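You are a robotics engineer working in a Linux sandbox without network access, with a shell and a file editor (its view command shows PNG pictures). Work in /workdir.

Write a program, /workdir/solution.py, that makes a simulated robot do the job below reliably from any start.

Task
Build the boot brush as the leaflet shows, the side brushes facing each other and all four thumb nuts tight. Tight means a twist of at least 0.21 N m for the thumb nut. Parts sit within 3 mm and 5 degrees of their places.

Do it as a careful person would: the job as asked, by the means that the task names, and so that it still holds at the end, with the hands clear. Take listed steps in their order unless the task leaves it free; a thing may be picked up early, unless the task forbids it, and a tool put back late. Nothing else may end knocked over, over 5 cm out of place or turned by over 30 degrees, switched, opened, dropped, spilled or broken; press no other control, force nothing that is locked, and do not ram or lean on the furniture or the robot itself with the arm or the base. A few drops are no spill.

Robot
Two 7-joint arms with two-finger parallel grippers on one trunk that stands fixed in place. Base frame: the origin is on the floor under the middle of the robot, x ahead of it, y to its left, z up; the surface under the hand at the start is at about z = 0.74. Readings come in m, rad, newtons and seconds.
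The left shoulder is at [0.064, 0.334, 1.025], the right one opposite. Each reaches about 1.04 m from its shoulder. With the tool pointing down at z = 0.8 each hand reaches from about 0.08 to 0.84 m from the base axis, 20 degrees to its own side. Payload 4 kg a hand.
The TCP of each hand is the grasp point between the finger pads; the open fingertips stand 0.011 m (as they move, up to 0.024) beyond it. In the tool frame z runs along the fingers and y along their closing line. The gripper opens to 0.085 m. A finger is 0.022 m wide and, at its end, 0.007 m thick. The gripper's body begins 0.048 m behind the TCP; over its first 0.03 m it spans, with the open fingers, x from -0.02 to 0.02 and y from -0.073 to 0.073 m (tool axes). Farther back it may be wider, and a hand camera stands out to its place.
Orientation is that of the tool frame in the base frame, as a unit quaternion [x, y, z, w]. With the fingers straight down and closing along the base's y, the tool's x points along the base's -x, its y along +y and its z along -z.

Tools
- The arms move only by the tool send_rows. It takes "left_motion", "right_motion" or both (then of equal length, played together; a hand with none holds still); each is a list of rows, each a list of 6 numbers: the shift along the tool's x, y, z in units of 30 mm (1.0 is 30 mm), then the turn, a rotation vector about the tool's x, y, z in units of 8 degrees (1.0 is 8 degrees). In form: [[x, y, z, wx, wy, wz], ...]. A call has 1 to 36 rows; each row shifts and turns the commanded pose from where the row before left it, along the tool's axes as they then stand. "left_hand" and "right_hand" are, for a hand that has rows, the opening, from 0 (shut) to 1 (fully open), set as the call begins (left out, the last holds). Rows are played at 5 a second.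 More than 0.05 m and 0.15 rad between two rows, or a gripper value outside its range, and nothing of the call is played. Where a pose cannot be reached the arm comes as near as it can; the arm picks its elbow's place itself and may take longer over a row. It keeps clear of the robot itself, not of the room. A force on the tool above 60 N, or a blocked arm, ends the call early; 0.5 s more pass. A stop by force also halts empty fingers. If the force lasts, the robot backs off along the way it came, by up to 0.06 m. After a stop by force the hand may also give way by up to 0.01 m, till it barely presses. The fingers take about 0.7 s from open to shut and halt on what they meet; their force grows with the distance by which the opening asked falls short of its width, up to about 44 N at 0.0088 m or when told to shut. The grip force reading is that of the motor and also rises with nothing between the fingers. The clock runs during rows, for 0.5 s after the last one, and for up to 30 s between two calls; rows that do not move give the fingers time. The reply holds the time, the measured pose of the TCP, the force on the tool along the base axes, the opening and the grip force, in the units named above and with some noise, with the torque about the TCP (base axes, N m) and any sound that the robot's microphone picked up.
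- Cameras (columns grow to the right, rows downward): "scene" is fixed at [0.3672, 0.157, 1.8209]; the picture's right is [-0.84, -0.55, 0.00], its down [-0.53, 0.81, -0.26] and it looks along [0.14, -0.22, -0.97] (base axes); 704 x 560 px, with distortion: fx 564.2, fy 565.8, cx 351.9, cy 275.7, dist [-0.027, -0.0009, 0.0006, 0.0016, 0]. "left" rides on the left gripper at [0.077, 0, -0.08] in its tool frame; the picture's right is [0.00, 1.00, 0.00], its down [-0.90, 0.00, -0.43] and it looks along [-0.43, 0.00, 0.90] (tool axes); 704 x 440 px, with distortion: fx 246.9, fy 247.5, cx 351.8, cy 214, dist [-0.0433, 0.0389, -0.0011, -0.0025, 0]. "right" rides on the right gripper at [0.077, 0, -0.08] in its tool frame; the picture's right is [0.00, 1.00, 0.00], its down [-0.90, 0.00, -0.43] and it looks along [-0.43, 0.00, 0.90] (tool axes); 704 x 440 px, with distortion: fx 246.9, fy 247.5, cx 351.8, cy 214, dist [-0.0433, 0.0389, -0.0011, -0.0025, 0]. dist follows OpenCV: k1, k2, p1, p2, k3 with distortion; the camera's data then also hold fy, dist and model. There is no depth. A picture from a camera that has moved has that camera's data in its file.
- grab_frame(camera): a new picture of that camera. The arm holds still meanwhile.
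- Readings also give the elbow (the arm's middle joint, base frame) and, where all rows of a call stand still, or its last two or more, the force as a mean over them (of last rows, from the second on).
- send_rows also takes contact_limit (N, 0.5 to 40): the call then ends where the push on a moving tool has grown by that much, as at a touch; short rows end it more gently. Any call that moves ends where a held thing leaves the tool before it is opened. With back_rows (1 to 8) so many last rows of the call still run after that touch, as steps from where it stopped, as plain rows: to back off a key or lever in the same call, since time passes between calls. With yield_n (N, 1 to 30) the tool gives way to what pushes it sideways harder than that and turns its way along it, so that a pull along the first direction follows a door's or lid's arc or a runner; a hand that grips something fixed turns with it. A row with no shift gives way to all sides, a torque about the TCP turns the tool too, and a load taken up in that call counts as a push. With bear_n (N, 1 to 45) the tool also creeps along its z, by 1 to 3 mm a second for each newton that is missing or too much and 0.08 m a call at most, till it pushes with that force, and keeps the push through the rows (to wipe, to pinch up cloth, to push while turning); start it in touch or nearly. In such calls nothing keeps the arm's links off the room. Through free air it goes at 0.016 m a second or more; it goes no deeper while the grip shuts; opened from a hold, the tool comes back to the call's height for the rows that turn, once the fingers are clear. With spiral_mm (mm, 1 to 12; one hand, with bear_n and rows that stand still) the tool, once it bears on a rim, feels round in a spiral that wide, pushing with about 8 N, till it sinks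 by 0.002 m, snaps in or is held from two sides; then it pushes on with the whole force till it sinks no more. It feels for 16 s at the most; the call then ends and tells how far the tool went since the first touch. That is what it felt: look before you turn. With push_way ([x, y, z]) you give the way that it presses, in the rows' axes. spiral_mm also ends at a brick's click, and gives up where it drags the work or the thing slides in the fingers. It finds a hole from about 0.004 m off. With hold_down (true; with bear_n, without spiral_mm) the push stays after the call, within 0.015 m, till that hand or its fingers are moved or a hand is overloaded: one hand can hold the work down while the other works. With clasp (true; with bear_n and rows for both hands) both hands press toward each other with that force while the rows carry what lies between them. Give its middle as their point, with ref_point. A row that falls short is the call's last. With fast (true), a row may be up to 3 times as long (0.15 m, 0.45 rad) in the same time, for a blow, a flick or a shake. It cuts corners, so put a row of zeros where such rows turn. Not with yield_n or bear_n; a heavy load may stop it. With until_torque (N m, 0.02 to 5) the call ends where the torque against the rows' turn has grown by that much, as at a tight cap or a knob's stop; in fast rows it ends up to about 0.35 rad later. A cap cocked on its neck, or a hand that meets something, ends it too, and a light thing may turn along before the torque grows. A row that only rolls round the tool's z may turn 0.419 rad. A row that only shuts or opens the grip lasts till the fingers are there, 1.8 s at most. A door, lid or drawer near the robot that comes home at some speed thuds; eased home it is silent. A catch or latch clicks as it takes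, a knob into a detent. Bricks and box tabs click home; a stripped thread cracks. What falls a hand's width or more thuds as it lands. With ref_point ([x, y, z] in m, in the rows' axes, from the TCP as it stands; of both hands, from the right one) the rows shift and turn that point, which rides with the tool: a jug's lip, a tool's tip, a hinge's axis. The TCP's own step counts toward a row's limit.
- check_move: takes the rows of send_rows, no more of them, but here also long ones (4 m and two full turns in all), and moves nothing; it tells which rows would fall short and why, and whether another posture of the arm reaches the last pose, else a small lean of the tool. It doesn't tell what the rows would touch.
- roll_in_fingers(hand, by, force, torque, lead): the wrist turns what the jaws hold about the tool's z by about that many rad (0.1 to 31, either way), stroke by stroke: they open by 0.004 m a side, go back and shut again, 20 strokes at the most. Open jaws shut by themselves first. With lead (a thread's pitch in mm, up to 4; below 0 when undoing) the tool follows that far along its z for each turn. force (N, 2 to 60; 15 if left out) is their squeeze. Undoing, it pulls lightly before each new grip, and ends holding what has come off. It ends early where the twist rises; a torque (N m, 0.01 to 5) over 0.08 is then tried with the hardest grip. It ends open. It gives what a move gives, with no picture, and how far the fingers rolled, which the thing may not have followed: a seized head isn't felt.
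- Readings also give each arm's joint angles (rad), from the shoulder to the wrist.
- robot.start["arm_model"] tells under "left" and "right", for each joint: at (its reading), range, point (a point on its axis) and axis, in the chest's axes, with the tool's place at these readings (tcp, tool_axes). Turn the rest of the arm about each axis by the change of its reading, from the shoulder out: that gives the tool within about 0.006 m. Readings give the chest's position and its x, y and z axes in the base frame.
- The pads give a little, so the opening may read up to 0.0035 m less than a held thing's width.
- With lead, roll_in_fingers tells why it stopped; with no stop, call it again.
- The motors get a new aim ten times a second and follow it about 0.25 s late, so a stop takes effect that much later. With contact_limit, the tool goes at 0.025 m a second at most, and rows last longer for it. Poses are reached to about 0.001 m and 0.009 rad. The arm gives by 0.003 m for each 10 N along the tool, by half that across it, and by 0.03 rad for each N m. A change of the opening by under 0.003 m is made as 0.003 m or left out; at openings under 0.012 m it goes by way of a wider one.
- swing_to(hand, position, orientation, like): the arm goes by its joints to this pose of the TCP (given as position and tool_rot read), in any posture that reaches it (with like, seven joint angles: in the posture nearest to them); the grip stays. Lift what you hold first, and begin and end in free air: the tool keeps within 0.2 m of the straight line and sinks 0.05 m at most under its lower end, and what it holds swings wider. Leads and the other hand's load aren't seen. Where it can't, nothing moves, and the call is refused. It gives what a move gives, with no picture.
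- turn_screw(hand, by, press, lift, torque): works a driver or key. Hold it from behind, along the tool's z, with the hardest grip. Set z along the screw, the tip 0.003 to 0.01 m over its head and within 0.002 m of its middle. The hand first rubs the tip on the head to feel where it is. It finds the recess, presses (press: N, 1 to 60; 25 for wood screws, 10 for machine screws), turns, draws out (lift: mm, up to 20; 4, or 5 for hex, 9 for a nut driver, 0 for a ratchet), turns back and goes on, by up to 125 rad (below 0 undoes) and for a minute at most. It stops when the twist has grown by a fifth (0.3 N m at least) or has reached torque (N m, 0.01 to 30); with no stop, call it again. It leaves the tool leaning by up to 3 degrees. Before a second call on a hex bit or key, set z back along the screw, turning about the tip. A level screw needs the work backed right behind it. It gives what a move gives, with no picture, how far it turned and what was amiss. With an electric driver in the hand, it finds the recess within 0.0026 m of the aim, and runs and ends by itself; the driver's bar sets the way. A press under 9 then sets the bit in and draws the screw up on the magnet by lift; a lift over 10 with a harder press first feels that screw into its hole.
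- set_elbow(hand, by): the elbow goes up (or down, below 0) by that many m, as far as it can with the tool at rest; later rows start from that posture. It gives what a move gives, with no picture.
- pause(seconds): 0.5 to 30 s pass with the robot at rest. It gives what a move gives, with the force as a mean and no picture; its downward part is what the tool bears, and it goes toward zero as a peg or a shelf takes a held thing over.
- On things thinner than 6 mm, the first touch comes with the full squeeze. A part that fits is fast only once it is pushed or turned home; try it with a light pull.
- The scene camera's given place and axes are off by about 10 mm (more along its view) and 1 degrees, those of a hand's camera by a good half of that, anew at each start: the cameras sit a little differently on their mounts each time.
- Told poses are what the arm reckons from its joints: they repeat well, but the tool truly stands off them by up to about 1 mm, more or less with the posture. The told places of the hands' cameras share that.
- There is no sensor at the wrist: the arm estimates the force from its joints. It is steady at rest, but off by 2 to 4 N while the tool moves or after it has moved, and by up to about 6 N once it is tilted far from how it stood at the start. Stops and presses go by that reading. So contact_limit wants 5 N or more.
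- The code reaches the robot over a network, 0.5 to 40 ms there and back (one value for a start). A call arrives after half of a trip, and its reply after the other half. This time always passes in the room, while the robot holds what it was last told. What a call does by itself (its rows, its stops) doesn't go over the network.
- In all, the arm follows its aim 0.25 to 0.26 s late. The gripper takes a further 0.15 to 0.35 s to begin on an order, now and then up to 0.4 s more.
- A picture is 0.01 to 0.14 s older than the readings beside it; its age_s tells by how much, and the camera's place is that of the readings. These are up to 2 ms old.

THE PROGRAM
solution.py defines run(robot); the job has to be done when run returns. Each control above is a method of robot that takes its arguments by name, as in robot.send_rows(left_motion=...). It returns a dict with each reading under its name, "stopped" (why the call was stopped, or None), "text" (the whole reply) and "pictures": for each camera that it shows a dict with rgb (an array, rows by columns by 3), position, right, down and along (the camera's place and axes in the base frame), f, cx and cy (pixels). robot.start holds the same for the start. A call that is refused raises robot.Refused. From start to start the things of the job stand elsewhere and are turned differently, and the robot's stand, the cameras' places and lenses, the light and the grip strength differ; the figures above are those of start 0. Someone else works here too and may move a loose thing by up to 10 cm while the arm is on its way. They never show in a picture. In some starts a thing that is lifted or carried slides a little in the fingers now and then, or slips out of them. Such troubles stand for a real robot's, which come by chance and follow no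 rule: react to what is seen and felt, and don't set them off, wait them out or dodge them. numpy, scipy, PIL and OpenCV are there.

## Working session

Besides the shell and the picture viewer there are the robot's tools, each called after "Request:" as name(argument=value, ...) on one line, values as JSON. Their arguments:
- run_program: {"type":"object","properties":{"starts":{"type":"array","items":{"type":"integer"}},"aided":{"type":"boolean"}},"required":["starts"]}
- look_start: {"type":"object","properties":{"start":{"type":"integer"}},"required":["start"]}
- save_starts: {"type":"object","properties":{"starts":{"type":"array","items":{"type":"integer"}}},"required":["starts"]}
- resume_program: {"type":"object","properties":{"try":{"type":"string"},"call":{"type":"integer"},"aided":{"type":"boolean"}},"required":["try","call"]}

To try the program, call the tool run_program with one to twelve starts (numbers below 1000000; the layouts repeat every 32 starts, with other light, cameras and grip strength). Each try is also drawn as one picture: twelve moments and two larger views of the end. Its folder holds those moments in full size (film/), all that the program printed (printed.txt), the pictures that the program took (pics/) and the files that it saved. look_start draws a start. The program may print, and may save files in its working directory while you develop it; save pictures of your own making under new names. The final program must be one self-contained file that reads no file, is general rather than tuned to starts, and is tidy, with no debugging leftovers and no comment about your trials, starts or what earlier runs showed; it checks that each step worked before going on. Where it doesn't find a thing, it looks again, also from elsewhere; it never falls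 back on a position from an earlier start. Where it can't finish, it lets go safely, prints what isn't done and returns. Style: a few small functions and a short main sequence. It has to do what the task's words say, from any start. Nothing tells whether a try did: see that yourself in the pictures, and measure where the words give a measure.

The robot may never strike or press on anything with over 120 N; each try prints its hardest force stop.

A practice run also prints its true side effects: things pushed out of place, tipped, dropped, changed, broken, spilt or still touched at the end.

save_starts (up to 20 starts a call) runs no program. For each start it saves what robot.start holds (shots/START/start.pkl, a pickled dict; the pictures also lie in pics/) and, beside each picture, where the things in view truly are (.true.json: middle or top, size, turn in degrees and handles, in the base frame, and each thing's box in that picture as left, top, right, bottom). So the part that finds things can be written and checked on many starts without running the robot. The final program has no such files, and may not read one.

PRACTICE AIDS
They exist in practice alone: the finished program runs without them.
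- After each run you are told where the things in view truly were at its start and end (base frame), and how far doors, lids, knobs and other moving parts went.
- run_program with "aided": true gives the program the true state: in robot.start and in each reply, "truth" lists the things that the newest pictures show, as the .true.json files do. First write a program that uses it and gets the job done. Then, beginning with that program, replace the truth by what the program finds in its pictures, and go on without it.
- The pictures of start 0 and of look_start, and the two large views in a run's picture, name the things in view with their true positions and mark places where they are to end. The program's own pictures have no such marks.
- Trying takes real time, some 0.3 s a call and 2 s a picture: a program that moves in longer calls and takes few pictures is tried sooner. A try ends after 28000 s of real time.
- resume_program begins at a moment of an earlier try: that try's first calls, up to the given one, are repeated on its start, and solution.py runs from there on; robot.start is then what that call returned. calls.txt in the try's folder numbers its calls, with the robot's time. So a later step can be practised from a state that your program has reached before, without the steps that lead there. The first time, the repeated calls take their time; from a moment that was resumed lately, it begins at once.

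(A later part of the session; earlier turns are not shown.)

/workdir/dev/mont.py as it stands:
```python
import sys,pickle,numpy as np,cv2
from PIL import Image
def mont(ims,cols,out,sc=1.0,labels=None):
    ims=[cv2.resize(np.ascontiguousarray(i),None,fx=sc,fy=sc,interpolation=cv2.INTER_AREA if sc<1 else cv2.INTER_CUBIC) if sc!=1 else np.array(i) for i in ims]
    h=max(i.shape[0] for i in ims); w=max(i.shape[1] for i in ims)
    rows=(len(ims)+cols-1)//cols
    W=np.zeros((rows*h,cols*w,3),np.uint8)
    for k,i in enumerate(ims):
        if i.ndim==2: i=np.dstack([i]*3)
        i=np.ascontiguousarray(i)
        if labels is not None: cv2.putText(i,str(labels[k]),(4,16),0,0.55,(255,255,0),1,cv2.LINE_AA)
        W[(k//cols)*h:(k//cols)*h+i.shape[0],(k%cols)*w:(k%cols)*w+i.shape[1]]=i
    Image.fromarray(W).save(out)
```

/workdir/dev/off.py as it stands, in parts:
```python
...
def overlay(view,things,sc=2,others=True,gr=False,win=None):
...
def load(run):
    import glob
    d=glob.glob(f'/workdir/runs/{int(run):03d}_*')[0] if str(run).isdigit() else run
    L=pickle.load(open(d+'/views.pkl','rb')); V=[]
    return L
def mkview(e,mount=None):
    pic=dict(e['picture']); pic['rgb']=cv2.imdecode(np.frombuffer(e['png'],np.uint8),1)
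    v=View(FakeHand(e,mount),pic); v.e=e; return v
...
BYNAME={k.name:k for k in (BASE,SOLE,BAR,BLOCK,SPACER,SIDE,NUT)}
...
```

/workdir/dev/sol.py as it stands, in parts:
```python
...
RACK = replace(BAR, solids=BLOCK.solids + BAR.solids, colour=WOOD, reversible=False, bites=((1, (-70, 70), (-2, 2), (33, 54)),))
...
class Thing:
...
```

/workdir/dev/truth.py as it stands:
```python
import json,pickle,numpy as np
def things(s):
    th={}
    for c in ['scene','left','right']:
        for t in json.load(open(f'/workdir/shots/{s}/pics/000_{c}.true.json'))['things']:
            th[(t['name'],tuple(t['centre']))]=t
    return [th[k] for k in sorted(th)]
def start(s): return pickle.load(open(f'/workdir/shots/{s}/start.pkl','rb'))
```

```bash
cd /workdir; cat dev/src/70_job.py; cat dev/dbg.py dev/trace.py
```

```text
# ---------------------------------------------------------------- bringing the base within reach

PIN_OPENING = 24 * MM
OVERSHOOT = 10 * MM


def seats_in_reach(hands, base):
    """Whether a hand that points straight down gets to every seat that needs it so."""
    for kind, seat in SEATS:
        grips, costs = upright_grips(kind)
        tools = kind.alike(pose((4 * MM, 0, 0)) @ base @ seat)[None] @ grips[costs == 0][:, None]
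        if kind in (SOLE, BAR, NUT) and not any((hand.reaches(tools) & hand.reaches(raised(tools, (kind.entry + 11) * MM))).any()
                                                for hand in hands):
            return False
    return True


def shift_for_base(bench):
    """A small shift that brings all seats within reach, over table that is as free as can be."""
    taken = widened(heights_of(bench.loose), 6 * MM) > TABLE + MM
    plate = apply(bench.base.pose, BASE.solids[0].corners)

    def cost(shift):
        swept = np.zeros(GRID, np.uint8)
        swept[cells(np.r_[plate, plate + shift + OVERSHOOT * unit(shift)])] = 1
        return norm(shift) + MM * (taken & (outline_of(swept) > 0)).sum()

    shifts = np.array(list(product(np.arange(-0.15, 0, 0.005), np.arange(-0.1, 0.101, 0.01), [0])))
    for shift in sorted(shifts, key=cost):
        if seats_in_reach(bench.hands, pose(shift) @ bench.base.pose):
            return shift + OVERSHOOT * unit(shift)
    raise Setback("the base cannot be brought within reach")


def pin_grip(bench, shift):
    """A hand and its pose round a pin that leads the base's middle along the shift, with the fingers closing that way."""
    base, room = bench.base, Room(bench.heights())
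    pins = apply(base.pose, [(x * MM, y * MM, (PLATE + 3) * MM + fingertip(6 * MM)) for x, y in PINS])
    leads = unit((pins - base.middle)[:, :2]) @ unit(shift[:2])
    tools = np.array([tool_at(pin, np.arctan2(shift[1], shift[0]) + turn) for pin in pins for turn in (np.pi / 2, -np.pi / 2)])
    costs = room.tightness(tools, hand_points(PIN_OPENING)) - 3 * np.repeat(leads, 2)
    costs = np.array([np.where(hand.reaches(tools) & hand.reaches(pose(shift) @ tools), costs + hand.strain(tools), np.inf)
                      for hand in bench.hands])
    if costs.min() == np.inf:
        raise Setback("no pin of the base is within reach")
    side, best = np.unravel_index(costs.argmin(), costs.shape)
    return bench.hands[side], tools[best]


def draw_base_near(bench):
    """Slides the base nearer by one of its pins if a seat is out of reach. Tells whether all are within reach now."""
    before = bench.base.pose
    if seats_in_reach(bench.hands, before):
        return True
    shift = shift_for_base(bench)
    hand, tool = pin_grip(bench, shift)
    bench.call(hand)
    hand.travel(hand.aloft(tool), PIN_OPENING)
    if not bench.place_base(hand.look(), before) or not is_near(before, bench.base.pose, 5 * MM, 3 * DEG):
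        raise Setback("the base is not where it was")
    if hand.move(tool, contact_limit=10):
        raise Setback("the fingers did not get down round the base's pin")
    hand.grip(0)
    hand.move(pose(shift) @ tool, stride=4 * MM)
    hand.grip(PIN_OPENING)
    hand.rise()
    bench.base.pose = pose(shift) @ before
    if not any(bench.place_base(view, bench.base.pose) for view in bench.views_round(bench.base.middle, 0.17)):
        raise Setback("the base is not to be seen after its move")
    return False


# ---------------------------------------------------------------- taking parts and putting them down

NEARBY = np.array([1.5 * MM] * 3 + [2 * DEG] * 3)


def shows(bench, view, part, others):
    """Whether the picture shows the part where it should be."""
    kind, pivot = part.kind, part.pose @ pose(part.kind.middle)
    frame, edges = fit_edges([view], kind, part.pose, NEARBY * (1, 1, 1, 1, 1, kind.period > 0), pivot, others, (4, 2.5, 1.5))
    return edges > 0.45 and kind.coincides(frame, part.pose, 4 * MM, 6 * DEG)


def confirm(bench, view, part):
    """Makes sure that a loose part is where it is thought to be."""
    bench.observe(view)
    if part in bench.loose and not shows(bench, view, part, bench.things(but=part)):
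        bench.strays.append(bench.lift_out(part))
    if part not in bench.loose:
        raise Setback(f"the {part.kind.name} is not where it should be")


def choose_plan(bench, kind, seat):
    """The best plan for the next move: to right a fallen part, to fit a part, or to stand it where it is handier."""
    def best(parts, goal=None):
        rooms = [Room(bench.heights(but=part)) for part in parts]
        return cheapest(plan_for(hand, part, room, goal) for part, room in zip(parts, rooms) for hand in bench.hands)

    parts = [thing for thing in bench.loose if thing.kind.name == kind.name and thing.upright]
    plan = best([thing for thing in bench.loose if not thing.upright]) or best(parts, bench.base.pose @ seat) or best(parts)
    if not plan:
        raise Setback(f"no {kind.name} is found that a hand can take")
    return plan


def approach(bench, plan):
    """Brings the open hand over the part till a picture shows it right below. Gives the plan for that place."""
    hand, part = plan.hand, plan.part
    bench.call(hand)
    hover, opening = hand.aloft(plan.hover), FULL_OPENING
    for _ in range(5):
        hand.travel(hover, opening)
        confirm(bench, hand.look(), part)
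        plan = plan_for(hand, part, Room(bench.heights(but=part)), plan.goal)
        if not plan:
            raise Setback(f"the {part.kind.name} cannot be taken as planned")
        if is_near(hand.pose, plan.hover, 7 * MM, 20 * DEG) and opening == plan.width + 2 * plan.gap:
            return plan
        hover, opening = plan.hover, plan.width + 2 * plan.gap
        hand.grip(opening)
    raise Setback(f"the {part.kind.name} does not keep still")


def take(bench, plan):
    hand = plan.hand
    hand.move(plan.hover)
    part = bench.lift_out(plan.part)
    if not hand.move(plan.pick, contact_limit=10):
        hand.seize(Thing(part.kind, inv(plan.grip)), plan.width, plan.gap)
    if not hand.load:
        hand.move(plan.hover)
        bench.strays.append(part)
        raise Setback(f"the fingers missed the {part.kind.name}")


def hand_over(giver, taker, frame, grip):
    """Passes the held part to the other hand, which takes it so that it can stand it upright."""
    kind, given, taken = giver.load.kind, frame @ inv(giver.load.pose), frame @ grip
    giver.travel(given @ BACK)
    taker.travel(taken @ BACK, kind.width + 2 * PICK_GAP)
    try:
        giver.move(given, stride=20 * MM)
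        taker.move(taken @ pose((0, 0, -45 * MM)))
        if is_near(giver.pose, given, 3 * MM, 2 * DEG) and not taker.move(taken, contact_limit=10):
            taker.seize(Thing(kind, inv(grip)), kind.width, PICK_GAP)
        if not taker.load:
            raise Setback(f"the other hand missed the {kind.name}")
        giver.release(PICK_GAP)
    finally:
        for hand in sorted((giver, taker), key=lambda hand: hand.load is not None):
            hand.move(hand.pose @ BACK, stride=20 * MM)


def resting_poses(bench, hand, attitude):
    """The poses at free places, with this side of it down, in which the hand can set its part down; the handiest first."""
    kind = hand.load.kind
    centred = pose((*-apply(attitude, kind.middle)[:2], 0)) @ attitude
    frames = np.array([pose((*place, 0), (0, 0, angle)) @ centred
                       for place, angle in product(bench.free_places(kind)[:80], np.arange(12) * np.pi / 6)]).reshape(-1, 4, 4)
    costs = best_tools(hand, (frames @ inv(hand.load.pose))[:, None], hand_points(hand.width + 2 * PLACE_GAP) - (0, 0, 2 * MM),
                       Room(bench.heights()), LIFT)[1] + 0.0005 * np.arange(len(frames))
    return list(frames[costs.argsort()[:(costs < np.inf).sum()]])


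def can_stand(hand):
    """Whether the hand's grip lets it stand its part upright."""
    return hand.load.pose[2, 2] < -0.5 and abs(hand.load.pose[1, 2]) < 0.1


def resting_pose(bench, hand):
    """Where the held part is best set down: upright and so that a hand can fit it from there, else as it hangs."""
    kind, room = hand.load.kind, Room(bench.heights())
    goal = bench.base.pose @ next(seat for number, (wanted, seat) in enumerate(SEATS) if wanted is kind and number not in bench.fitted)
    frames = resting_poses(bench, hand, laid_flat(kind, np.eye(4))) if can_stand(hand) else []
    for frame in frames[:120]:
        if any(plan_upright(other, Thing(kind, frame), room, goal) for other in bench.hands):
            return frame
    frames = frames or resting_poses(bench, hand, laid_flat(kind, DOWN @ hand.load.pose))
    if not frames:
        raise Setback(f"there is no room to set the {kind.name} down")
    return frames[0]


def put_down(bench, hand):
    """Sets the held part down on the table, and makes sure that it stays there."""
    kind, frame = hand.load.kind, resting_pose(bench, hand)
    part, target = Thing(kind, tidied(kind, frame)), frame @ inv(hand.load.pose)
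    bench.call(hand)
    hand.travel(raised(target, 30 * MM))
    hand.move(raised(target, -10 * MM), stride=3 * MM, contact_limit=7)
    hand.release()
    hand.move(raised(hand.pose, LIFT), stride=10 * MM)
    bench.loose.append(part)
    confirm(bench, hand.look(), part)


def stand_up(bench, hand):
    """Sets the held part down; where its grip does not let it stand upright, the other hand takes it over first."""
    meeting = None if can_stand(hand) else plan_meeting(hand, bench.other(hand))
    if meeting:
        hand_over(hand, bench.other(hand), *meeting)
    put_down(bench, bench.other(hand) if meeting else hand)


# ---------------------------------------------------------------- fitting parts

IN_HAND = np.array([1.5 * MM, 0.5 * MM, 1.5 * MM, 0.3 * DEG, 0.3 * DEG, 0.5 * DEG])
BASE_ROUGH = np.array([2.5 * MM, 2.5 * MM, 1 * MM, 0.1 * DEG, 0.1 * DEG, 0.7 * DEG])
BASE_FINE = np.array([1 * MM, 1 * MM, 0.7 * MM, 0.1 * DEG, 0.1 * DEG, 0.3 * DEG])
ON_POST = np.array([0.5 * MM, 0.5 * MM, 5 * MM, 0, 0, 0])
TWIST = 0.35
PITCH = 1.25


def check_load(view):
    """Finds how the part truly sits in the fingers; it may have slid along their faces."""
    load, frame = view.hand.load, view.load[0].pose
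    if load.kind is BAR:
        frame = frame @ pose((bar_slide(view, frame), 0, 0))
    else:
        slides = [view.tool[:3, :3] @ (x * MM, 0, z * MM) for x, z in product(np.arange(-9, 9.1, 0.6), repeat=2)]
        frame, edges = fit_edges([view], load.kind, best_shift(view, load.kind, frame, slides), IN_HAND, view.tool, reaches=(2, 1.5))
        if 0 < edges < 0.4:
            raise Setback(f"the {load.kind.name} does not sit in the fingers as it should")
    load.pose = inv(view.tool) @ frame


def refit_base(bench, view, base, seat, spread, reaches):
    """The base's pose as this picture shows it, near the seat above all."""
    others = carried(base, bench.fitted.values()) + bench.loose + view.load
    base, edges = fit_edges([view], BASE, base, spread, pose((base @ seat)[:3, 3]), others, reaches)
    if edges < 0.4:
        raise Setback("the base is not where it was")
    return base


def aim(bench, hand, base, seat, spread, reaches):
    """Fits the held part and the base to one picture. Gives the base's pose as this hand sees it from here."""
    view = hand.look()
    check_load(view)
    return refit_base(bench, view, base, seat, spread, reaches)


def press_down(hand, target):
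    """Lowers the held part till it bears on something. Gives how far it stays above the target."""
    hand.move(raised(target, -10 * MM), stride=3 * MM, contact_limit=8 if hand.load.kind is NUT else 16)
    return hand.pose[2, 3] - target[2, 3]


def press_home(hand, target):
    """Lowers the held part onto its pins, posts or slots, and feels for them if it lands on top. Tells whether it went home."""
    home = min(0.55 * hand.load.kind.entry, 10) * MM
    hand.move(raised(target, (hand.load.kind.entry + 8) * MM))
    if press_down(hand, target) < home:
        return True
    if hand.load.kind is BAR:
        return False
    hand.send([STILL] * 5, bear_n=12, spiral_mm=4, push_way=(-hand.pose[2, :3]).tolist())
    return press_down(hand, raised(hand.pose, target[2, 3] - hand.pose[2, 3])) < home


def insert(bench, plan, number):
    """Puts the held part on its seat, and makes sure that it stays there."""
    hand, base, (kind, seat) = plan.hand, bench.base.pose, SEATS[number]
    seat = min(kind.alike(seat), key=lambda frame: norm(turn_of(inv(base @ frame) @ plan.goal)))
    hand.travel(hand.aloft(raised(base @ seat @ plan.grip, (kind.entry + 30) * MM)))
    base = aim(bench, hand, base, seat, BASE_ROUGH, (5, 3, 1.5))
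    bench.base.pose = levelled(base, TABLE)
    for _ in range(1 if kind is BAR else 2):
        hand.travel(raised(base @ seat @ inv(hand.load.pose), (kind.entry + 11) * MM))
        base = aim(bench, hand, base, seat, BASE_FINE, (2.5, 1.5))
        if press_home(hand, base @ seat @ inv(hand.load.pose)):
            break
    else:
        raise Setback(f"the {kind.name} does not go home")
    hand.release()
    hand.rise()
    view, part = hand.look(), Thing(kind, base @ seat)
    if not shows(bench, view, part, bench.things()):
        bench.strays.append(part)
        raise Setback(f"the {kind.name} is not seen on its seat")
    bench.fitted[number] = Thing(kind, seat)


def nut_height(bench, hand, number):
    """Looks at a nut on its post. Gives its pose as this hand sees it, and how far it has yet to go down."""
    view, nut, seat = hand.look(), bench.fitted.pop(number), SEATS[number][1]
    bench.fitted[number] = nut
    base = refit_base(bench, view, bench.base.pose, seat, BASE_ROUGH, (5, 3, 1.5))
    others = carried(base, [part for part in bench.fitted.values() if part is not nut])
    frame, edges = max((fit_edges([view], NUT, raised(base @ seat, -share * THREAD * MM), ON_POST, others=others, reaches=(3, 1.5))
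                        for share in (0, 0.5, 1)), key=lambda fit: fit[1])
    if edges < 0.45:
        bench.strays.append(Thing(NUT, base @ bench.fitted.pop(number).pose))
        raise Setback("a thumb nut is not seen on its post")
    nut.pose = raised(seat, (inv(base @ seat) @ frame)[2, 3])
    return base @ nut.pose, nut.pose[2, 3] - seat[2, 3] + THREAD * MM


def tighten(bench, number):
    """Turns a nut down its post till the twist has risen. Tells whether it has, with the nut down on the side brush."""
    nut, room = Thing(NUT, bench.base.pose @ bench.fitted[number].pose), Room(bench.heights())
    plans = [plan for hand in bench.hands if (plan := plan_upright(hand, nut, room, raised(nut.pose, 15 * MM)))]
    if not plans:
        raise Setback("a thumb nut is out of reach")
    plan = min(plans, key=lambda plan: norm(plan.hand.pose[:3, 3] - nut.middle))
    hand = plan.hand
    bench.call(hand)
    hand.travel(raised(plan.pick, 35 * MM), NUT.width + 2 * PLACE_GAP)
    if hand.move(nut_height(bench, hand, number)[0] @ inv(nut.pose) @ plan.pick, contact_limit=10):
        raise Setback("the fingers did not get down round the thumb nut")
    for _ in range(5):
        hand.reading = hand.robot.roll_in_fingers(hand=hand.side, by=31, torque=TWIST, lead=PITCH)
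        if hand.reading["stopped"]:
            break
    risen = "twist" in (hand.reading["stopped"] or "")
    hand.move(raised(hand.pose, 40 * MM))
    return nut_height(bench, hand, number)[1] < 2.5 * MM and risen


def fit_part(bench, number):
    """Makes the next move toward having a part fast on this seat. Tells whether it is."""
    kind, seat = SEATS[number]
    if number in bench.fitted:
        return kind is not NUT or tighten(bench, number)
    plan = approach(bench, choose_plan(bench, kind, seat))
    take(bench, plan)
    if plan.goal is None:
        stand_up(bench, plan.hand)
    else:
        insert(bench, plan, number)
    return False


# ---------------------------------------------------------------- the job

TRIES = 14


def free_hands(bench):
    """Lifts the hands clear and sets down whatever they hold."""
    for hand in bench.hands:
        if hand.pose[2, 3] < 1:
            hand.rise()
        if hand.load:
            bench.place_base(hand.look(), bench.base.pose)
            put_down(bench, hand)


def recover(bench):
    """Frees the hands after a setback and looks for whatever is no longer accounted for."""
    free_hands(bench)
    bench.strays += [hand.lost for hand in bench.hands if hand.lost]
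    for hand in bench.hands:
        hand.lost = None
    if bench.table.any():
        if not any(bench.place_base(view, bench.base.pose) for view in bench.views_round(bench.base.middle, 0.2)):
            any(map(bench.place_base, bench.views_from(LOOKOUTS)))
        bench.search()


def persist(bench, step, *arguments):
    """Repeats a step till it tells that it is done; after a setback, things are first put in order."""
    in_order = True
    for _ in range(TRIES):
        try:
            if not in_order:
                recover(bench)
            in_order = True
            if step(bench, *arguments):
                return True
        except (Setback, bench.hands[0].robot.Refused) as setback:
            print(f"Setback: {setback}.")
            in_order = False
    return False


def withdraw(bench):
    """Lets go safely and takes both hands aside."""
    free_hands(bench)
    for hand in bench.hands:
        hand.park()
    return True


def run(robot):
    bench = Bench(robot)
    undone = list(range(len(SEATS)))
    if persist(bench, Bench.survey) and persist(bench, draw_base_near):
        while undone and persist(bench, fit_part, undone[0]):
            undone.pop(0)
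    persist(bench, withdraw)
    print(f"Not fitted or not tight: {', '.join(SEATS[number][0].name for number in undone)}." if undone else "The boot brush is built.")
# ---- development harness (not part of the final program)
import pickle, time as _time, traceback as _tb
np.set_printoptions(precision=4, suppress=True, linewidth=200)
_LOG = []
_NOTE = {}
_view_init = View.__init__
def _logged(self, hand, picture, *a, **k):
    _view_init(self, hand, picture, *a, **k)
    import sys
    fr = sys._getframe(1); names = []
    while fr and len(names) < 4:
        names.append(fr.f_code.co_name); fr = fr.f_back
    self.index = len(_LOG)
    _LOG.append(dict(side=hand.side, reading={k: v for k, v in hand.reading.items() if k not in ('pictures', 'arm_model', 'text', 'truth')},
                     picture={k: v for k, v in picture.items() if k != 'rgb'}, png=cv2.imencode('.webp', picture['rgb'], [cv2.IMWRITE_WEBP_QUALITY, 101])[1].tobytes(),
                     mount=hand.mount.copy(), where='<'.join(names), note=dict(_NOTE), truth=_NOTE.get('truth')))
View.__init__ = _logged
def dump():
    pickle.dump(_LOG, open('views.pkl', 'wb'))
def mm(x): return np.round(np.asarray(x) * 1000, 2)
def show(T): return f"{mm(T[:3,3])} h{np.degrees(heading(T)):.2f} s{np.degrees(slant(T)):.2f}"
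def delta(A, B):
    D = inv(A) @ B
    return f"{mm(D[:3,3])} {np.round(np.degrees(turn_of(D)),2)}"
import builtins as _b
_OUT = open('log.txt', 'w')
def print(*a, **k):
    _b.print(*a, **k, file=_OUT); _OUT.flush()
# ---- development tracing
import functools as _ft
class _Proxy:
    def __init__(s, robot): s._r=robot; s.start=robot.start; s.Refused=robot.Refused; s.n=0
    def __getattr__(s, name):
        f=getattr(s._r, name)
        def call(**k):
            r=f(**k); s.n+=1
            if name!='check_move' and 'time' in r: _NOTE['time']=r['time']
            if r.get('truth') is not None and name=='grab_frame': _NOTE['truth']=r['truth']
            if name in ('grab_frame','check_move','pause'): return r
            side='left' if ('left_motion' in k or k.get('hand')=='left') else 'right'
            opts={a:(round(b,3) if isinstance(b,float) else b) for a,b in k.items() if not a.endswith('_motion') and a not in ('push_way','position','orientation','like','hand')}
            print(f"    #{s.n} t{r['time']:.0f} {side[0]} {name if name!='send_rows' else len(k[side+'_motion'])} {opts or ''} p{np.round(np.array(r[side+'_position'])*1000,1)} w{r[side+'_width']*1000:.1f} F{np.round(r[side+'_force'],1)}", ('STOP '+r['stopped'][:60]) if r['stopped'] else '', r.get('sound') or '', r.get('fingers rolled',''), r[side+'_joint angles'] if name=='swing_to' else '', [x for x in r['text'].split('\n') if 'ound' in x and 'round' not in x] or '')
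            return r
        return call
_TN={'sole brush':'sole brush','mud bar':'mud bar','spacer':'post spacer','side brush':'side brush','thumb nut':'thumb nut','base':'boot brush base','bar block':'bar block'}
def _true(thing):
    c=[t for t in (_NOTE.get('truth') or []) if t['name']==_TN[thing.kind.name]]
    if not c: return 'no truth'
    m=apply(thing.pose,(BAR if thing.kind is RACK else thing.kind).middle)
    t=min(c,key=lambda t:norm(np.array(t['centre'])-m))
    return f"true-est {mm(np.array(t['centre'])-m)} yaw {t.get('yaw')} tilt {t.get('tilt')}"
def _wrap(name, before=None, after=None, owner=None):
    space=globals()
    f=getattr(owner,name) if owner else space[name]
    @_ft.wraps(f)
    def g(*a,**k):
        t0=_time.process_time()
        b=before(*a,**k) if before else None
        try: r=f(*a,**k)
        except Setback as e:
            print(f"  {name} SETBACK {e}"); raise
        if after: print(f"  {name} [v{len(_LOG)-1} cpu{_time.process_time()-t0:.1f}]", after(r,b,*a,**k))
        return r
    setattr(owner,name,g) if owner else space.__setitem__(name,g)
def _plan(p): return f"{p.hand.side} {p.part.kind.name} at {show(p.part.pose)} lean {np.degrees(leaning(p.grip)):.0f}/{np.degrees(leaning(p.pick)):.0f} off {mm(p.grip[:3,3])} w{p.width*1000:.0f}+{p.gap*1000:.0f} goal {show(p.goal) if p.goal is not None else None} cost {p.cost:.2f}"
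_fit_edges=fit_edges
def fit_edges(*a,**k):
    r=_fit_edges(*a,**k); _NOTE['edges']=round(float(r[1]),2); _FIT[0]=r[0]; return r
_FIT=[None]
def _things(b): return ''.join(f"\n      {t.kind.name} {show(t.pose)}" for t in [b.base]+b.loose)
def _state(bench): return dict(base=bench.base.pose.copy(),fitted={n:(t.kind.name,t.pose) for n,t in bench.fitted.items()},loose=[('rack' if t.kind is RACK else t.kind.name,t.pose) for t in bench.loose],strays=[(t.kind.name,t.pose) for t in bench.strays])
_wrap('survey',after=lambda r,b,s:_things(s)+f" missing {[k.name for k in s.missing()]} foreign {s.foreign.sum()}",owner=Bench)
_wrap('calibrate',after=lambda r,b,s,h:f"{h.side} {delta(CAMERA,h.mount)} base {show(s.base.pose)}",owner=Bench)
_wrap('place_base',before=lambda s,v,g=None:g,after=lambda r,b,s,v,g=None:f"{r} edges {_NOTE.get('edges')} {delta(b,s.base.pose) if b is not None else ''}",owner=Bench)
_wrap('observe',before=lambda s,v:[(t,t.pose) for t in s.loose],after=lambda r,b,s,v:f"{len(s.loose)}"+''.join(f" GONE {t.kind.name} {show(p)}" for t,p in b if t not in s.loose)+''.join(f" NEW {t.kind.name} {show(t.pose)}" for t in s.loose if t not in [x for x,_ in b])+''.join(f" MOVED {t.kind.name} {delta(p,t.pose)}" for t,p in b if norm(t.pose[:3,3]-p[:3,3])>.005),owner=Bench)
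def _td(s,stray,place):
    print("  track_down",stray.kind.name,show(stray.pose),'at',mm(place)); _NOTE['track']=dict(_state(s),kind=stray.kind.name,pose=stray.pose,place=place,first=len(_LOG))
    return len(s.fitted)
_wrap('track_down',before=_td,after=lambda r,b,s,stray,place:f"{r} fitted {b}->{len(s.fitted)}",owner=Bench)
_wrap('locate',after=lambda r,b,traces,kind,*a:None if r is None else f"{kind.name} {show(r)} foot {Thing(kind,r).foot*1000:.1f} upright {Thing(kind,r).upright} "+_true(Thing(kind,r)))
_wrap('choose_plan',after=lambda r,b,*a:_plan(r))
_wrap('approach',after=lambda r,b,*a:_plan(r)+' '+_true(r.part))
def _sh(bench,view,part,others):
    _LOG[view.index]['shows']=dict(_state(bench),kind='rack' if part.kind is RACK else part.kind.name,pose=part.pose)
_wrap('shows',before=_sh,after=lambda r,b,bench,view,part,others:f"{r} {part.kind.name} edges {_NOTE['edges']} {delta(part.pose,_FIT[0])} "+_true(part))
_wrap('check_load',before=lambda v,*a:v.hand.load.pose,after=lambda r,b,v,*a:f"{v.hand.load.kind.name} slid(tool axes) {delta(np.eye(4),v.hand.load.pose@inv(b))} edges {_NOTE.get('edges')} "+_true(v.load[0]))
_wrap('refit_base',after=lambda r,b,bench,view,base,seat,*a:f"seat moved {delta(base@seat,r@seat)} edges {_NOTE['edges']}")
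_wrap('press_down',after=lambda r,b,*a:f"above {r*1000:.1f}")
_wrap('nut_height',after=lambda r,b,bench,hand,n:f"to go {r[1]*1000:.1f} edges {_NOTE['edges']} "+_true(Thing(NUT,r[0])))
_wrap('plan_meeting',after=lambda r,b,g,t:None if r is None else f"{show(r[0])} giver {show(r[0]@inv(g.load.pose))} taker {show(r[0]@r[1])}")
_wrap('resting_pose',after=lambda r,b,bench,hand:f"{show(r)} can_stand {can_stand(hand)}")
_wrap('draw_base_near',after=lambda r,b,bench:show(bench.base.pose))
_wrap('fit_part',before=lambda b,n:print(f"== {n} {SEATS[n][0].name}{' (fitted)' if n in b.fitted else ''}"))
_wrap('recover',before=lambda b,*a:print("== recover"))
_run=run
def run(robot):
    t0=_time.time()
    try: _run(_Proxy(robot))
    except Exception: print(_tb.format_exc()); _b.print("EXC")
    finally:
        print('END sim',_NOTE.get('time'),'real',_time.time()-t0); dump()
```

```bash
cd /workdir; ls runs | tail -20; grep -n -E "mud bar|== " runs/024_start280/log.txt | cut -c1-260 | head -70
```

```text
023_start246
023_start248
023_start249
023_start251
023_start253
024_start256
024_start257
024_start258
024_start259
024_start260
024_start261
024_start262
024_start263
024_start264
024_start269
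024_start278
024_start280
025_start256
026_start256
027_start256
34:      mud bar [814.72 238.55 740.  ] h79.42 s0.00
75:== 0 sole brush
100:== 0 sole brush (fitted)
101:== 1 sole brush
122:== 1 sole brush
148:== 1 sole brush (fitted)
149:== 2 sole brush
170:== 2 sole brush
187:== recover
200:== 2 sole brush
226:== 2 sole brush (fitted)
227:== 3 mud bar
228:  choose_plan [v49 cpu0.1] left mud bar at [813.56 238.3  740.  ] h79.40 s0.00 lean 35/35 off [-10.45   0.    60.97] w4+8 goal None cost 2.56
232:  shows [v50 cpu0.0] True mud bar edges 0.85 [ 1.2  -0.38 -2.05] [ 0.01 -0.29  0.14] true-est [0.01 0.28 0.  ] yaw -101.0 tilt 0
236:  shows [v51 cpu0.0] True mud bar edges 0.74 [ 0.32 -0.3  -1.78] [ 0.18  1.34 -0.23] true-est [-0.67 -3.5   0.  ] yaw -101.0 tilt 0
237:  approach [v51 cpu0.7] left mud bar at [814.67 242.5  740.  ] h79.11 s0.00 lean 35/35 off [10.45 -0.   60.97] w4+8 goal None cost 2.48 true-est [-0.67 -3.5   0.  ] yaw -101.0 tilt 0
247:  shows [v52 cpu0.0] True mud bar edges 0.47 [ 0.51 -1.76 -0.14] [-1.91 -0.59 -0.08] true-est [-23.  10. -21.] yaw -120.0 tilt 90
248:== 3 mud bar
249:  choose_plan [v52 cpu0.2] right mud bar at [560. 120. 732.] h-120.00 s0.00 lean 0/0 off [ 0.   -0.   59.23] w4+8 goal [ 557.36 -214.1   745.7 ] h86.84 s0.00 cost 0.09
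253:  shows [v53 cpu0.0] False mud bar edges 0.27 [ 0.45 -0.99 -0.19] [1.79 0.3  0.18] true-est [-23.  10. -21.] yaw -120.0 tilt 90
254:  approach SETBACK the mud bar is not where it should be
255:  fit_part SETBACK the mud bar is not where it should be
256:Setback: the mud bar is not where it should be.
257:== recover
261:  track_down mud bar [560. 120. 732.] h-120.00 s0.00 at [560. 120. 763.]
268:  locate [v58 cpu2.9] mud bar [512.45 143.38 742.  ] h60.22 s90.00 foot 0.0 upright False true-est [-2.36  2.02  0.  ] yaw -120.0 tilt 90
270:== 3 mud bar
271:  choose_plan [v58 cpu0.7] right mud bar at [512.45 143.38 742.  ] h60.22 s90.00 lean 90/0 off [ 0.   20.36 31.  ] w46+8 goal None cost 5.45
275:  shows [v59 cpu0.0] True mud bar edges 0.55 [ 1.24 -2.03 -1.96] [ 1.21 -0.58 -2.59] true-est [-2.36  2.02  0.  ] yaw -120.0 tilt 90
279:  shows [v60 cpu0.0] False mud bar edges 0.7 [ 0.35 -3.45 -1.46] [ 0.87 -0.14 -3.03] true-est [-2.36  2.02  0.  ] yaw -120.0 tilt 90
280:  approach SETBACK the mud bar is not where it should be
281:  fit_part SETBACK the mud bar is not where it should be
282:Setback: the mud bar is not where it should be.
283:== recover
287:  track_down mud bar [512.45 143.38 742.  ] h60.22 s90.00 at [539.36 127.98 742.  ]
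325:  track_down mud bar [512.45 143.38 742.  ] h60.22 s90.00 at [544.99 135.43 757.93]
334:  track_down mud bar [512.45 143.38 742.  ] h60.22 s90.00 at [615.6   -7.01 779.26]
341:  locate [v85 cpu3.2] mud bar [511.99 144.54 742.  ] h60.33 s90.00 foot 0.0 upright False true-est [-1.92  0.81  0.  ] yaw -120.0 tilt 90
343:== 3 mud bar
344:  choose_plan [v85 cpu0.4] right mud bar at [511.99 144.54 742.  ] h60.33 s90.00 lean 90/0 off [ 0.   20.36 31.  ] w46+8 goal None cost 5.50
347:  shows [v86 cpu0.0] True mud bar edges 0.65 [-0.25 -1.85 -2.2 ] [-0.1  -0.41 -1.22] true-est [-1.92  0.81  0.  ] yaw -120.0 tilt 90
351:  shows [v87 cpu0.0] False mud bar edges 0.66 [-0.14 -4.25 -1.06] [ 0.78 -0.49 -4.12] true-est [-1.92  0.81  0.  ] yaw -120.0 tilt 90
352:  approach SETBACK the mud bar is not where it should be
353:  fit_part SETBACK the mud bar is not where it should be
354:Setback: the mud bar is not where it should be.
355:== recover
359:  track_down mud bar [511.99 144.54 742.  ] h60.33 s90.00 at [538.92 129.19 742.  ]
397:  track_down mud bar [511.99 144.54 742.  ] h60.33 s90.00 at [544.7  135.34 758.2 ]
406:  track_down mud bar [511.99 144.54 742.  ] h60.33 s90.00 at [611.44  -3.   781.56]
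415:== 3 mud bar
416:  choose_plan SETBACK no mud bar is found that a hand can take
417:  fit_part SETBACK no mud bar is found that a hand can take
418:Setback: no mud bar is found that a hand can take.
419:== recover
423:  track_down mud bar [511.99 144.54 742.  ] h60.33 s90.00 at [538.92 129.19 742.  ]
461:  track_down mud bar [511.99 144.54 742.  ] h60.33 s90.00 at [544.67 135.47 758.01]
470:  track_down mud bar [511.99 144.54 742.  ] h60.33 s90.00 at [615.61  -6.86 780.26]
479:== 3 mud bar
480:  choose_plan SETBACK no mud bar is found that a hand can take
481:  fit_part SETBACK no mud bar is found that a hand can take
482:Setback: no mud bar is found that a hand can take.
483:== recover
487:  track_down mud bar [511.99 144.54 742.  ] h60.33 s90.00 at [538.92 129.19 742.  ]
525:  track_down mud bar [511.99 144.54 742.  ] h60.33 s90.00 at [544.81 135.71 757.96]
534:  track_down mud bar [511.99 144.54 742.  ] h60.33 s90.00 at [611.7   -5.88 780.46]
543:== 3 mud bar
544:  choose_plan SETBACK no mud bar is found that a hand can take
545:  fit_part SETBACK no mud bar is found that a hand can take
546:Setback: no mud bar is found that a hand can take.
547:== recover
```

```bash
cd /workdir; cat dev/off.py; cat dev/drop.py dev/short.py dev/s256.py
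```

```text
import sys,pickle,time; sys.path.insert(0,'/workdir/dev')
import numpy as np, cv2
from sol import *
import sol
from mont import mont
from truth import things as true_things, start
np.set_printoptions(precision=4, suppress=True, linewidth=200)
class Rob:
    def __init__(s,st): s.start=st
def overlay(view,things,sc=2,others=True,gr=False,win=None):
    im=cv2.resize(view.rgb.astype(np.uint8),None,fx=sc,fy=sc,interpolation=cv2.INTER_CUBIC)
    if gr:
        cs=cv2.findContours(cv2.resize((view.without(margin=0)==0).astype(np.uint8),None,fx=sc,fy=sc,interpolation=cv2.INTER_NEAREST),cv2.RETR_LIST,cv2.CHAIN_APPROX_NONE)[0]; cv2.drawContours(im,cs,-1,(255,255,0),1)
    for t in things:
        e,p,n=edges_in_sight(view,t.kind,t.pose,[o for o in things if o is not t] if others else [])
        for q in p: cv2.circle(im,tuple((((q+.5)*sc-.5)*16).astype(int)),12 if sc<4 else 20,(255,0,0),-1,cv2.LINE_AA,4)
    if win is not None:
        c,r=win; x,y=((np.array(c)+.5)*sc).astype(int); r=np.broadcast_to(r,2)
        im=cv2.warpAffine(im,np.float32([[1,0,r[0]-x],[0,1,r[1]-y]]),(int(2*r[0]),int(2*r[1])))
    return im
PAL=np.array([[90,0,90],[60,100,200],[0,140,0],[230,180,120],[200,60,0],[0,0,0],[255,255,255],[255,230,0],[128,128,128],[50,50,50]],np.uint8)
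class FakeHand(Hand):
    def __init__(s,e,mount=None):
        s.side=e['side']; s.reading=e['reading']; s.mount=e['mount'] if mount is None else mount; s.sign=1 if s.side=='left' else -1
        s.shoulder=np.array([0.064,0.334*s.sign,1.025]); s.load=None
def load(run):
    import glob
    d=glob.glob(f'/workdir/runs/{int(run):03d}_*')[0] if str(run).isdigit() else run
    L=pickle.load(open(d+'/views.pkl','rb')); V=[]
    return L
def mkview(e,mount=None):
    pic=dict(e['picture']); pic['rgb']=cv2.imdecode(np.frombuffer(e['png'],np.uint8),1)
    v=View(FakeHand(e,mount),pic); v.e=e; return v
def mm(x): return np.round(np.asarray(x) * 1000, 2)
def show(T): return f"{mm(T[:3,3])} h{np.degrees(heading(T)):.2f} s{np.degrees(slant(T)):.2f}"
def delta(A, B):
    D = inv(A) @ B
    return f"{mm(D[:3,3])} {np.round(np.degrees(turn_of(D)),2)}"
KINDS={'boot brush base':BASE,'sole brush':SOLE,'mud bar':BAR,'post spacer':SPACER,'side brush':SIDE,'thumb nut':NUT,'bar block':BLOCK}
def from_truth(t):
    k=KINDS[t['name']]; yaw=np.radians(t['yaw']+{BASE:90,SIDE:-90,BLOCK:90}.get(k,0)); f=spin(yaw)
    f[:2,3]=np.array(t['centre'][:2])-apply(f,k.middle)[:2]; f[2,3]=t['foot_top_z'][0]-(.008 if k is BAR else 0); return Thing(k,k.resting(np.array(t['centre']),yaw,-6) if k is SIDE and t['tilt']==6 else f)
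def layout(s):
    th=[from_truth(t) for t in true_things(s) if t['name'] in KINDS and t['name']!='bar block']
    th+=[Thing(BLOCK,t.pose) for t in th if t.kind is BAR]
    return th
BYNAME={k.name:k for k in (BASE,SOLE,BAR,BLOCK,SPACER,SIDE,NUT)}
import glob
def views_of(d):
    L=pickle.load(open(d+'/views.pkl','rb')); M={e['side']:e['final_mount'] for e in L if 'final_mount' in e}
    return [mkview(e,M.get(e['side'])) for e in L]
def survey_dirs(): return sorted(glob.glob('/workdir/runs/019*')+glob.glob('/workdir/runs/020*'))
def racked(s):
    th=layout(s%32)
    return [Thing(RACK,t.pose) if t.kind is BLOCK else t for t in th if t.kind is not BAR]
def err(kind,a,b):
    d=norm((apply(a,kind.middle)-apply(b,kind.middle))[:2])*1000
    r=abs(wrap((heading(a)-heading(b))*2*np.pi/kind.period))*kind.period/2/np.pi/DEG if kind.period else 0
    return d,r
def view_of(d,k):
    L=pickle.load(open(d+'/views.pkl','rb')); M={e['side']:e['final_mount'] for e in L if 'final_mount' in e}
    return mkview(L[k],M.get(L[k]['side']))
def true_of(e,kind):
    n={'spacer':'post spacer','base':'boot brush base'}.get(kind.name,kind.name)
    return [t for t in e['truth'] if t['name']==n]
def true_thing(e,kind,near):
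    t=min(true_of(e,kind),key=lambda t:norm(np.array(t['centre'])-near)); k=BAR if kind is RACK else kind
    f=spin(np.radians(t['yaw']+{BASE:90,SIDE:-90,BLOCK:90}.get(k,0))); f[:3,3]=np.array(t['centre'])-apply(f,k.middle); return Thing(kind,f),t
def tighten(hand, grip): pass
def find_fallen(bench, hand, lost):
    print("FALLEN", lost.kind.name, show(lost.pose), "base", show(bench.base.pose))
    hand.rise()
    views = ring(bench, hand, lost.middle)
    note_state(bench, views, lost)
    name={'spacer':'post spacer'}.get(lost.kind.name,lost.kind.name)
    known=[t.middle for t in bench.things() if t.kind.name==lost.kind.name]+_DROPPED
    c=[t for v in views for t in _LOG[v.index]['truth'] if t['name']==name and all(norm(np.array(t['centre'])-k)>.008 for k in known)]
    print("   now", c[:1], mm(np.array(c[0]['centre'])-lost.middle) if c else '')
    for v in views: _LOG[v.index]['fall']['truth']=c[0] if c else None
    if c: _DROPPED.append(np.array(c[0]['centre']))
    raise Dropped()
class Dropped(Exception): pass
_DROPPED=[]
def run(robot):
    rng=np.random.default_rng(int(abs(robot.start['left_joint angles'][0])*1e3+robot.start['pictures']['left']['f']*100))
    n=[0,1,2,3,3,4,6,8,9,10,10,11][rng.integers(12)]; print("N",n)
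    bench=Bench(robot); bench.survey(); bench.search()
    while not seats_in_reach(bench.hands,bench.base.pose): draw_base_near(bench)
    try:
        for kind,seat in SEATS[:n]: fit_part(bench,kind,seat)
    except Dropped: n+=1
    rest=SEATS[n:]; order=sorted(range(len(rest)),key=lambda k:([x[0] for x in rest[:k]].count(rest[k][0]),k))[:7]
    for k in order:
        kind,seat=rest[k]
        try:
            plan=approach(bench,choose_plan(bench,kind,seat)); take(bench,plan); hand=plan.hand
            goal=raised(plan.goal@plan.grip,(kind.entry+11)*MM if plan.seating else 25*MM)
            rows=hand.rows(hand.route(goal),25*MM); cut=int(rng.uniform(.25,1.1)*len(rows))
            hand.send(rows[:cut])
            lost=carried(hand.pose,[hand.load])[0]; hand.load=None
            ahead=[[*r[:2],0,*r[3:]] for r in rows[cut:cut+3]]
            hand.send(ahead+[STILL]*8,hand.width+8*MM)
            find_fallen(bench,hand,lost)
        except Dropped: pass
        except Setback as e:
            print("Setback:",e)
            try: recover(bench)
            except Dropped: pass
def tighten(hand, grip):
    hand.move(raised(grip, 7 * MM))
    hand.reading = hand.robot.roll_in_fingers(hand=hand.side, by=3, torque=TWIST, lead=PITCH)

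_MOUNTS={'left': [[-0.01462112312934229, -0.8965581765917034, -0.4426846041427197, 0.0770739255442235], [0.9998921864974324, -0.012509765502349742, -0.00768902779680223, 0.001814637652741746], [0.0013557801519379806, -0.4427492989871763, 0.8966444223361587, -0.08051767537007563], [0.0, 0.0, 0.0, 1.0]], 'right': [[0.0010106708262200212, -0.9058945922093858, -0.4235020263827218, 0.07333002680514025], [0.9999981648183767, 0.00022629096895500115, 0.001902406969087896, 0.00021813077196475923], [-0.0016275455015736205, -0.4235031718868088, 0.9058931584339582, -0.07451179711009251], [0.0, 0.0, 0.0, 1.0]]}
_BASE=np.array([[0.9998033111070775, -0.01983277840657646, 0.0, 0.5194371466646868], [0.01983277840657646, 0.9998033111070775, 0.0, -0.1035291915778291], [0.0, 0.0, 1.0, 0.74], [0.0, 0.0, 0.0, 1.0]])
def setup(robot):
    bench=Bench(robot)
    for h in bench.hands: h.mount=np.array(_MOUNTS[h.side])
    bench.base=Thing(BASE,_BASE); bench.fitted={n:Thing(*SEATS[n]) for n in range(10)}
    h=bench.hands[1]; h.load=Thing(NUT,inv(upright_grips(NUT)[0][upright_grips(NUT)[1].argmin()]))
    return bench,h
```

```bash
cd /workdir; sed -n 227,270p runs/024_start280/log.txt | cut -c1-240; cat > dev/t1.py <<'E'
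from off import *
L=pickle.load(open('/workdir/runs/024_start280/views.pkl','rb'))
ims=[]
for k in (51,52,53,59,60,62):
    v=mkview(L[k]); s=L[k].get('shows')
    th=[Thing(BYNAME.get(s['kind'],RACK),s['pose'])] if s else []
    ims.append(overlay(v,th,1))
cv2.imwrite('/workdir/dev/o.png',np.vstack([np.hstack(ims[i:i+2]) for i in (0,2,4)])[...,::-1])
E
cd dev; python3 t1.py
```

```text
== 3 mud bar
  choose_plan [v49 cpu0.1] left mud bar at [813.56 238.3  740.  ] h79.40 s0.00 lean 35/35 off [-10.45   0.    60.97] w4+8 goal None cost 2.56
    #174 t400 r 16  p[ 480.8 -530.6 1049.5] w44.5 F[-2.1 -0.1  1.8]     
    #175 t406 l 24 {'left_hand': 1.0} p[809.7 229.2 883. ] w85.1 F[ 0.4  1.3 -1.1]     
  observe [v50 cpu0.1] 11
  shows [v50 cpu0.0] True mud bar edges 0.85 [ 1.2  -0.38 -2.05] [ 0.01 -0.29  0.14] true-est [0.01 0.28 0.  ] yaw -101.0 tilt 0
    #177 t409 l 5 {'left_hand': 0.235} p[809.7 229.2 883.1] w19.8 F[ 0.5  1.3 -1.2]     
    #178 t410 l 2 {'left_hand': 0.235} p[809.1 229.1 851.1] w19.8 F[ 0.1 -0.6  0.5]     
  observe [v51 cpu0.1] 11
  shows [v51 cpu0.0] True mud bar edges 0.74 [ 0.32 -0.3  -1.78] [ 0.18  1.34 -0.23] true-est [-0.67 -3.5   0.  ] yaw -101.0 tilt 0
  approach [v51 cpu0.7] left mud bar at [814.67 242.5  740.  ] h79.11 s0.00 lean 35/35 off [10.45 -0.   60.97] w4+8 goal None cost 2.48 true-est [-0.67 -3.5   0.  ] yaw -101.0 tilt 0
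    #180 t411 l 2  p[809.8 233.6 851.1] w19.8 F[ 1.6  0.4 -2.2]     
    #181 t414 l 3 {'contact_limit': 10} p[809.8 232.4 800.3] w19.8 F[ 0.5  1.1 -2.8]     
    #182 t416 l 5 {'left_hand': 0.0} p[810.  232.6 801.3] w3.8 F[ 1.6  0.8 -0.1]     
  resting_pose [v51 cpu0.2] [560. 120. 732.] h-120.00 s0.00 can_stand True
    #183 t422 l 26  p[554.4 111.3 822.7] w3.8 F[ 0.   0.1 -3.3]     
    #184 t425 l 15 {'contact_limit': 7} p[555.2 111.8 793.1] w3.8 F[-1.2  0.5 -0.6] STOP stopped in row 13 (left hand): the force on the tool changed    
    #186 t428 l 5 {'left_hand': 0.139} p[554.7 111.3 793.3] w12.2 F[-1.2  0.3 -0.9]     
    #187 t430 l 7  p[554.6 111.5 842.8] w12.2 F[ 0.6  1.6 -1.4]     
  observe [v52 cpu0.0] 12
  shows [v52 cpu0.0] True mud bar edges 0.47 [ 0.51 -1.76 -0.14] [-1.91 -0.59 -0.08] true-est [-23.  10. -21.] yaw -120.0 tilt 90
== 3 mud bar
  choose_plan [v52 cpu0.2] right mud bar at [560. 120. 732.] h-120.00 s0.00 lean 0/0 off [ 0.   -0.   59.23] w4+8 goal [ 557.36 -214.1   745.7 ] h86.84 s0.00 cost 0.09
    #189 t437 l 26  p[ 481.1  531.7 1047.5] w12.2 F[-0.6  0.6  0.5]     
    #190 t442 r 22 {'right_hand': 1.0} p[559.4 119.4 880. ] w85.1 F[-0.4 -1.4  1. ]     
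  observe [v53 cpu0.1] 12
  shows [v53 cpu0.0] False mud bar edges 0.27 [ 0.45 -0.99 -0.19] [1.79 0.3  0.18] true-est [-23.  10. -21.] yaw -120.0 tilt 90
  approach SETBACK the mud bar is not where it should be
  fit_part SETBACK the mud bar is not where it should be
Setback: the mud bar is not where it should be.
== recover
    #192 t444 r 2  p[560.2 120.1 900.7] w85.1 F[-1.  -0.3  0.8]     
    #193 t447 r 16 {'right_hand': 1.0} p[ 626.5 -206.3  939.3] w85.1 F[-2.6 -1.2  1. ]     
  place_base [v54 cpu0.1] True edges 0.87 [-0.71 -0.23  0.  ] [0.   0.   0.08]
  track_down mud bar [560. 120. 732.] h-120.00 s0.00 at [560. 120. 763.]
    #195 t453 r 24  p[ 480.5 -529.8 1050.4] w85.1 F[-1.8 -0.8  1. ]     
    #196 t460 l 26 {'left_hand': 1.0} p[531.2 112.2 924.4] w85.1 F[ 1.   1.8 -0.3]     
    #198 t463 l 15 {'left_hand': 1.0} p[564.9  90.3 924.8] w85.1 F[-0.4  0.3  0. ]     
    #200 t467 l 15 {'left_hand': 1.0} p[589.8 123.8 925.1] w85.1 F[ 0.5 -0.2  0.5]     
    #202 t471 l 15 {'left_hand': 1.0} p[559.2 150.  925.9] w85.1 F[ 1.  -0.3  0.3]     
  place_base [v58 cpu0.1] True edges 0.7 [ 1.9  -0.58  0.  ] [0.   0.   0.35]
  locate [v58 cpu2.9] mud bar [512.45 143.38 742.  ] h60.22 s90.00 foot 0.0 upright False true-est [-2.36  2.02  0.  ] yaw -120.0 tilt 90
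  track_down [v58 cpu3.9] True fitted 3->3
== 3 mud bar
```

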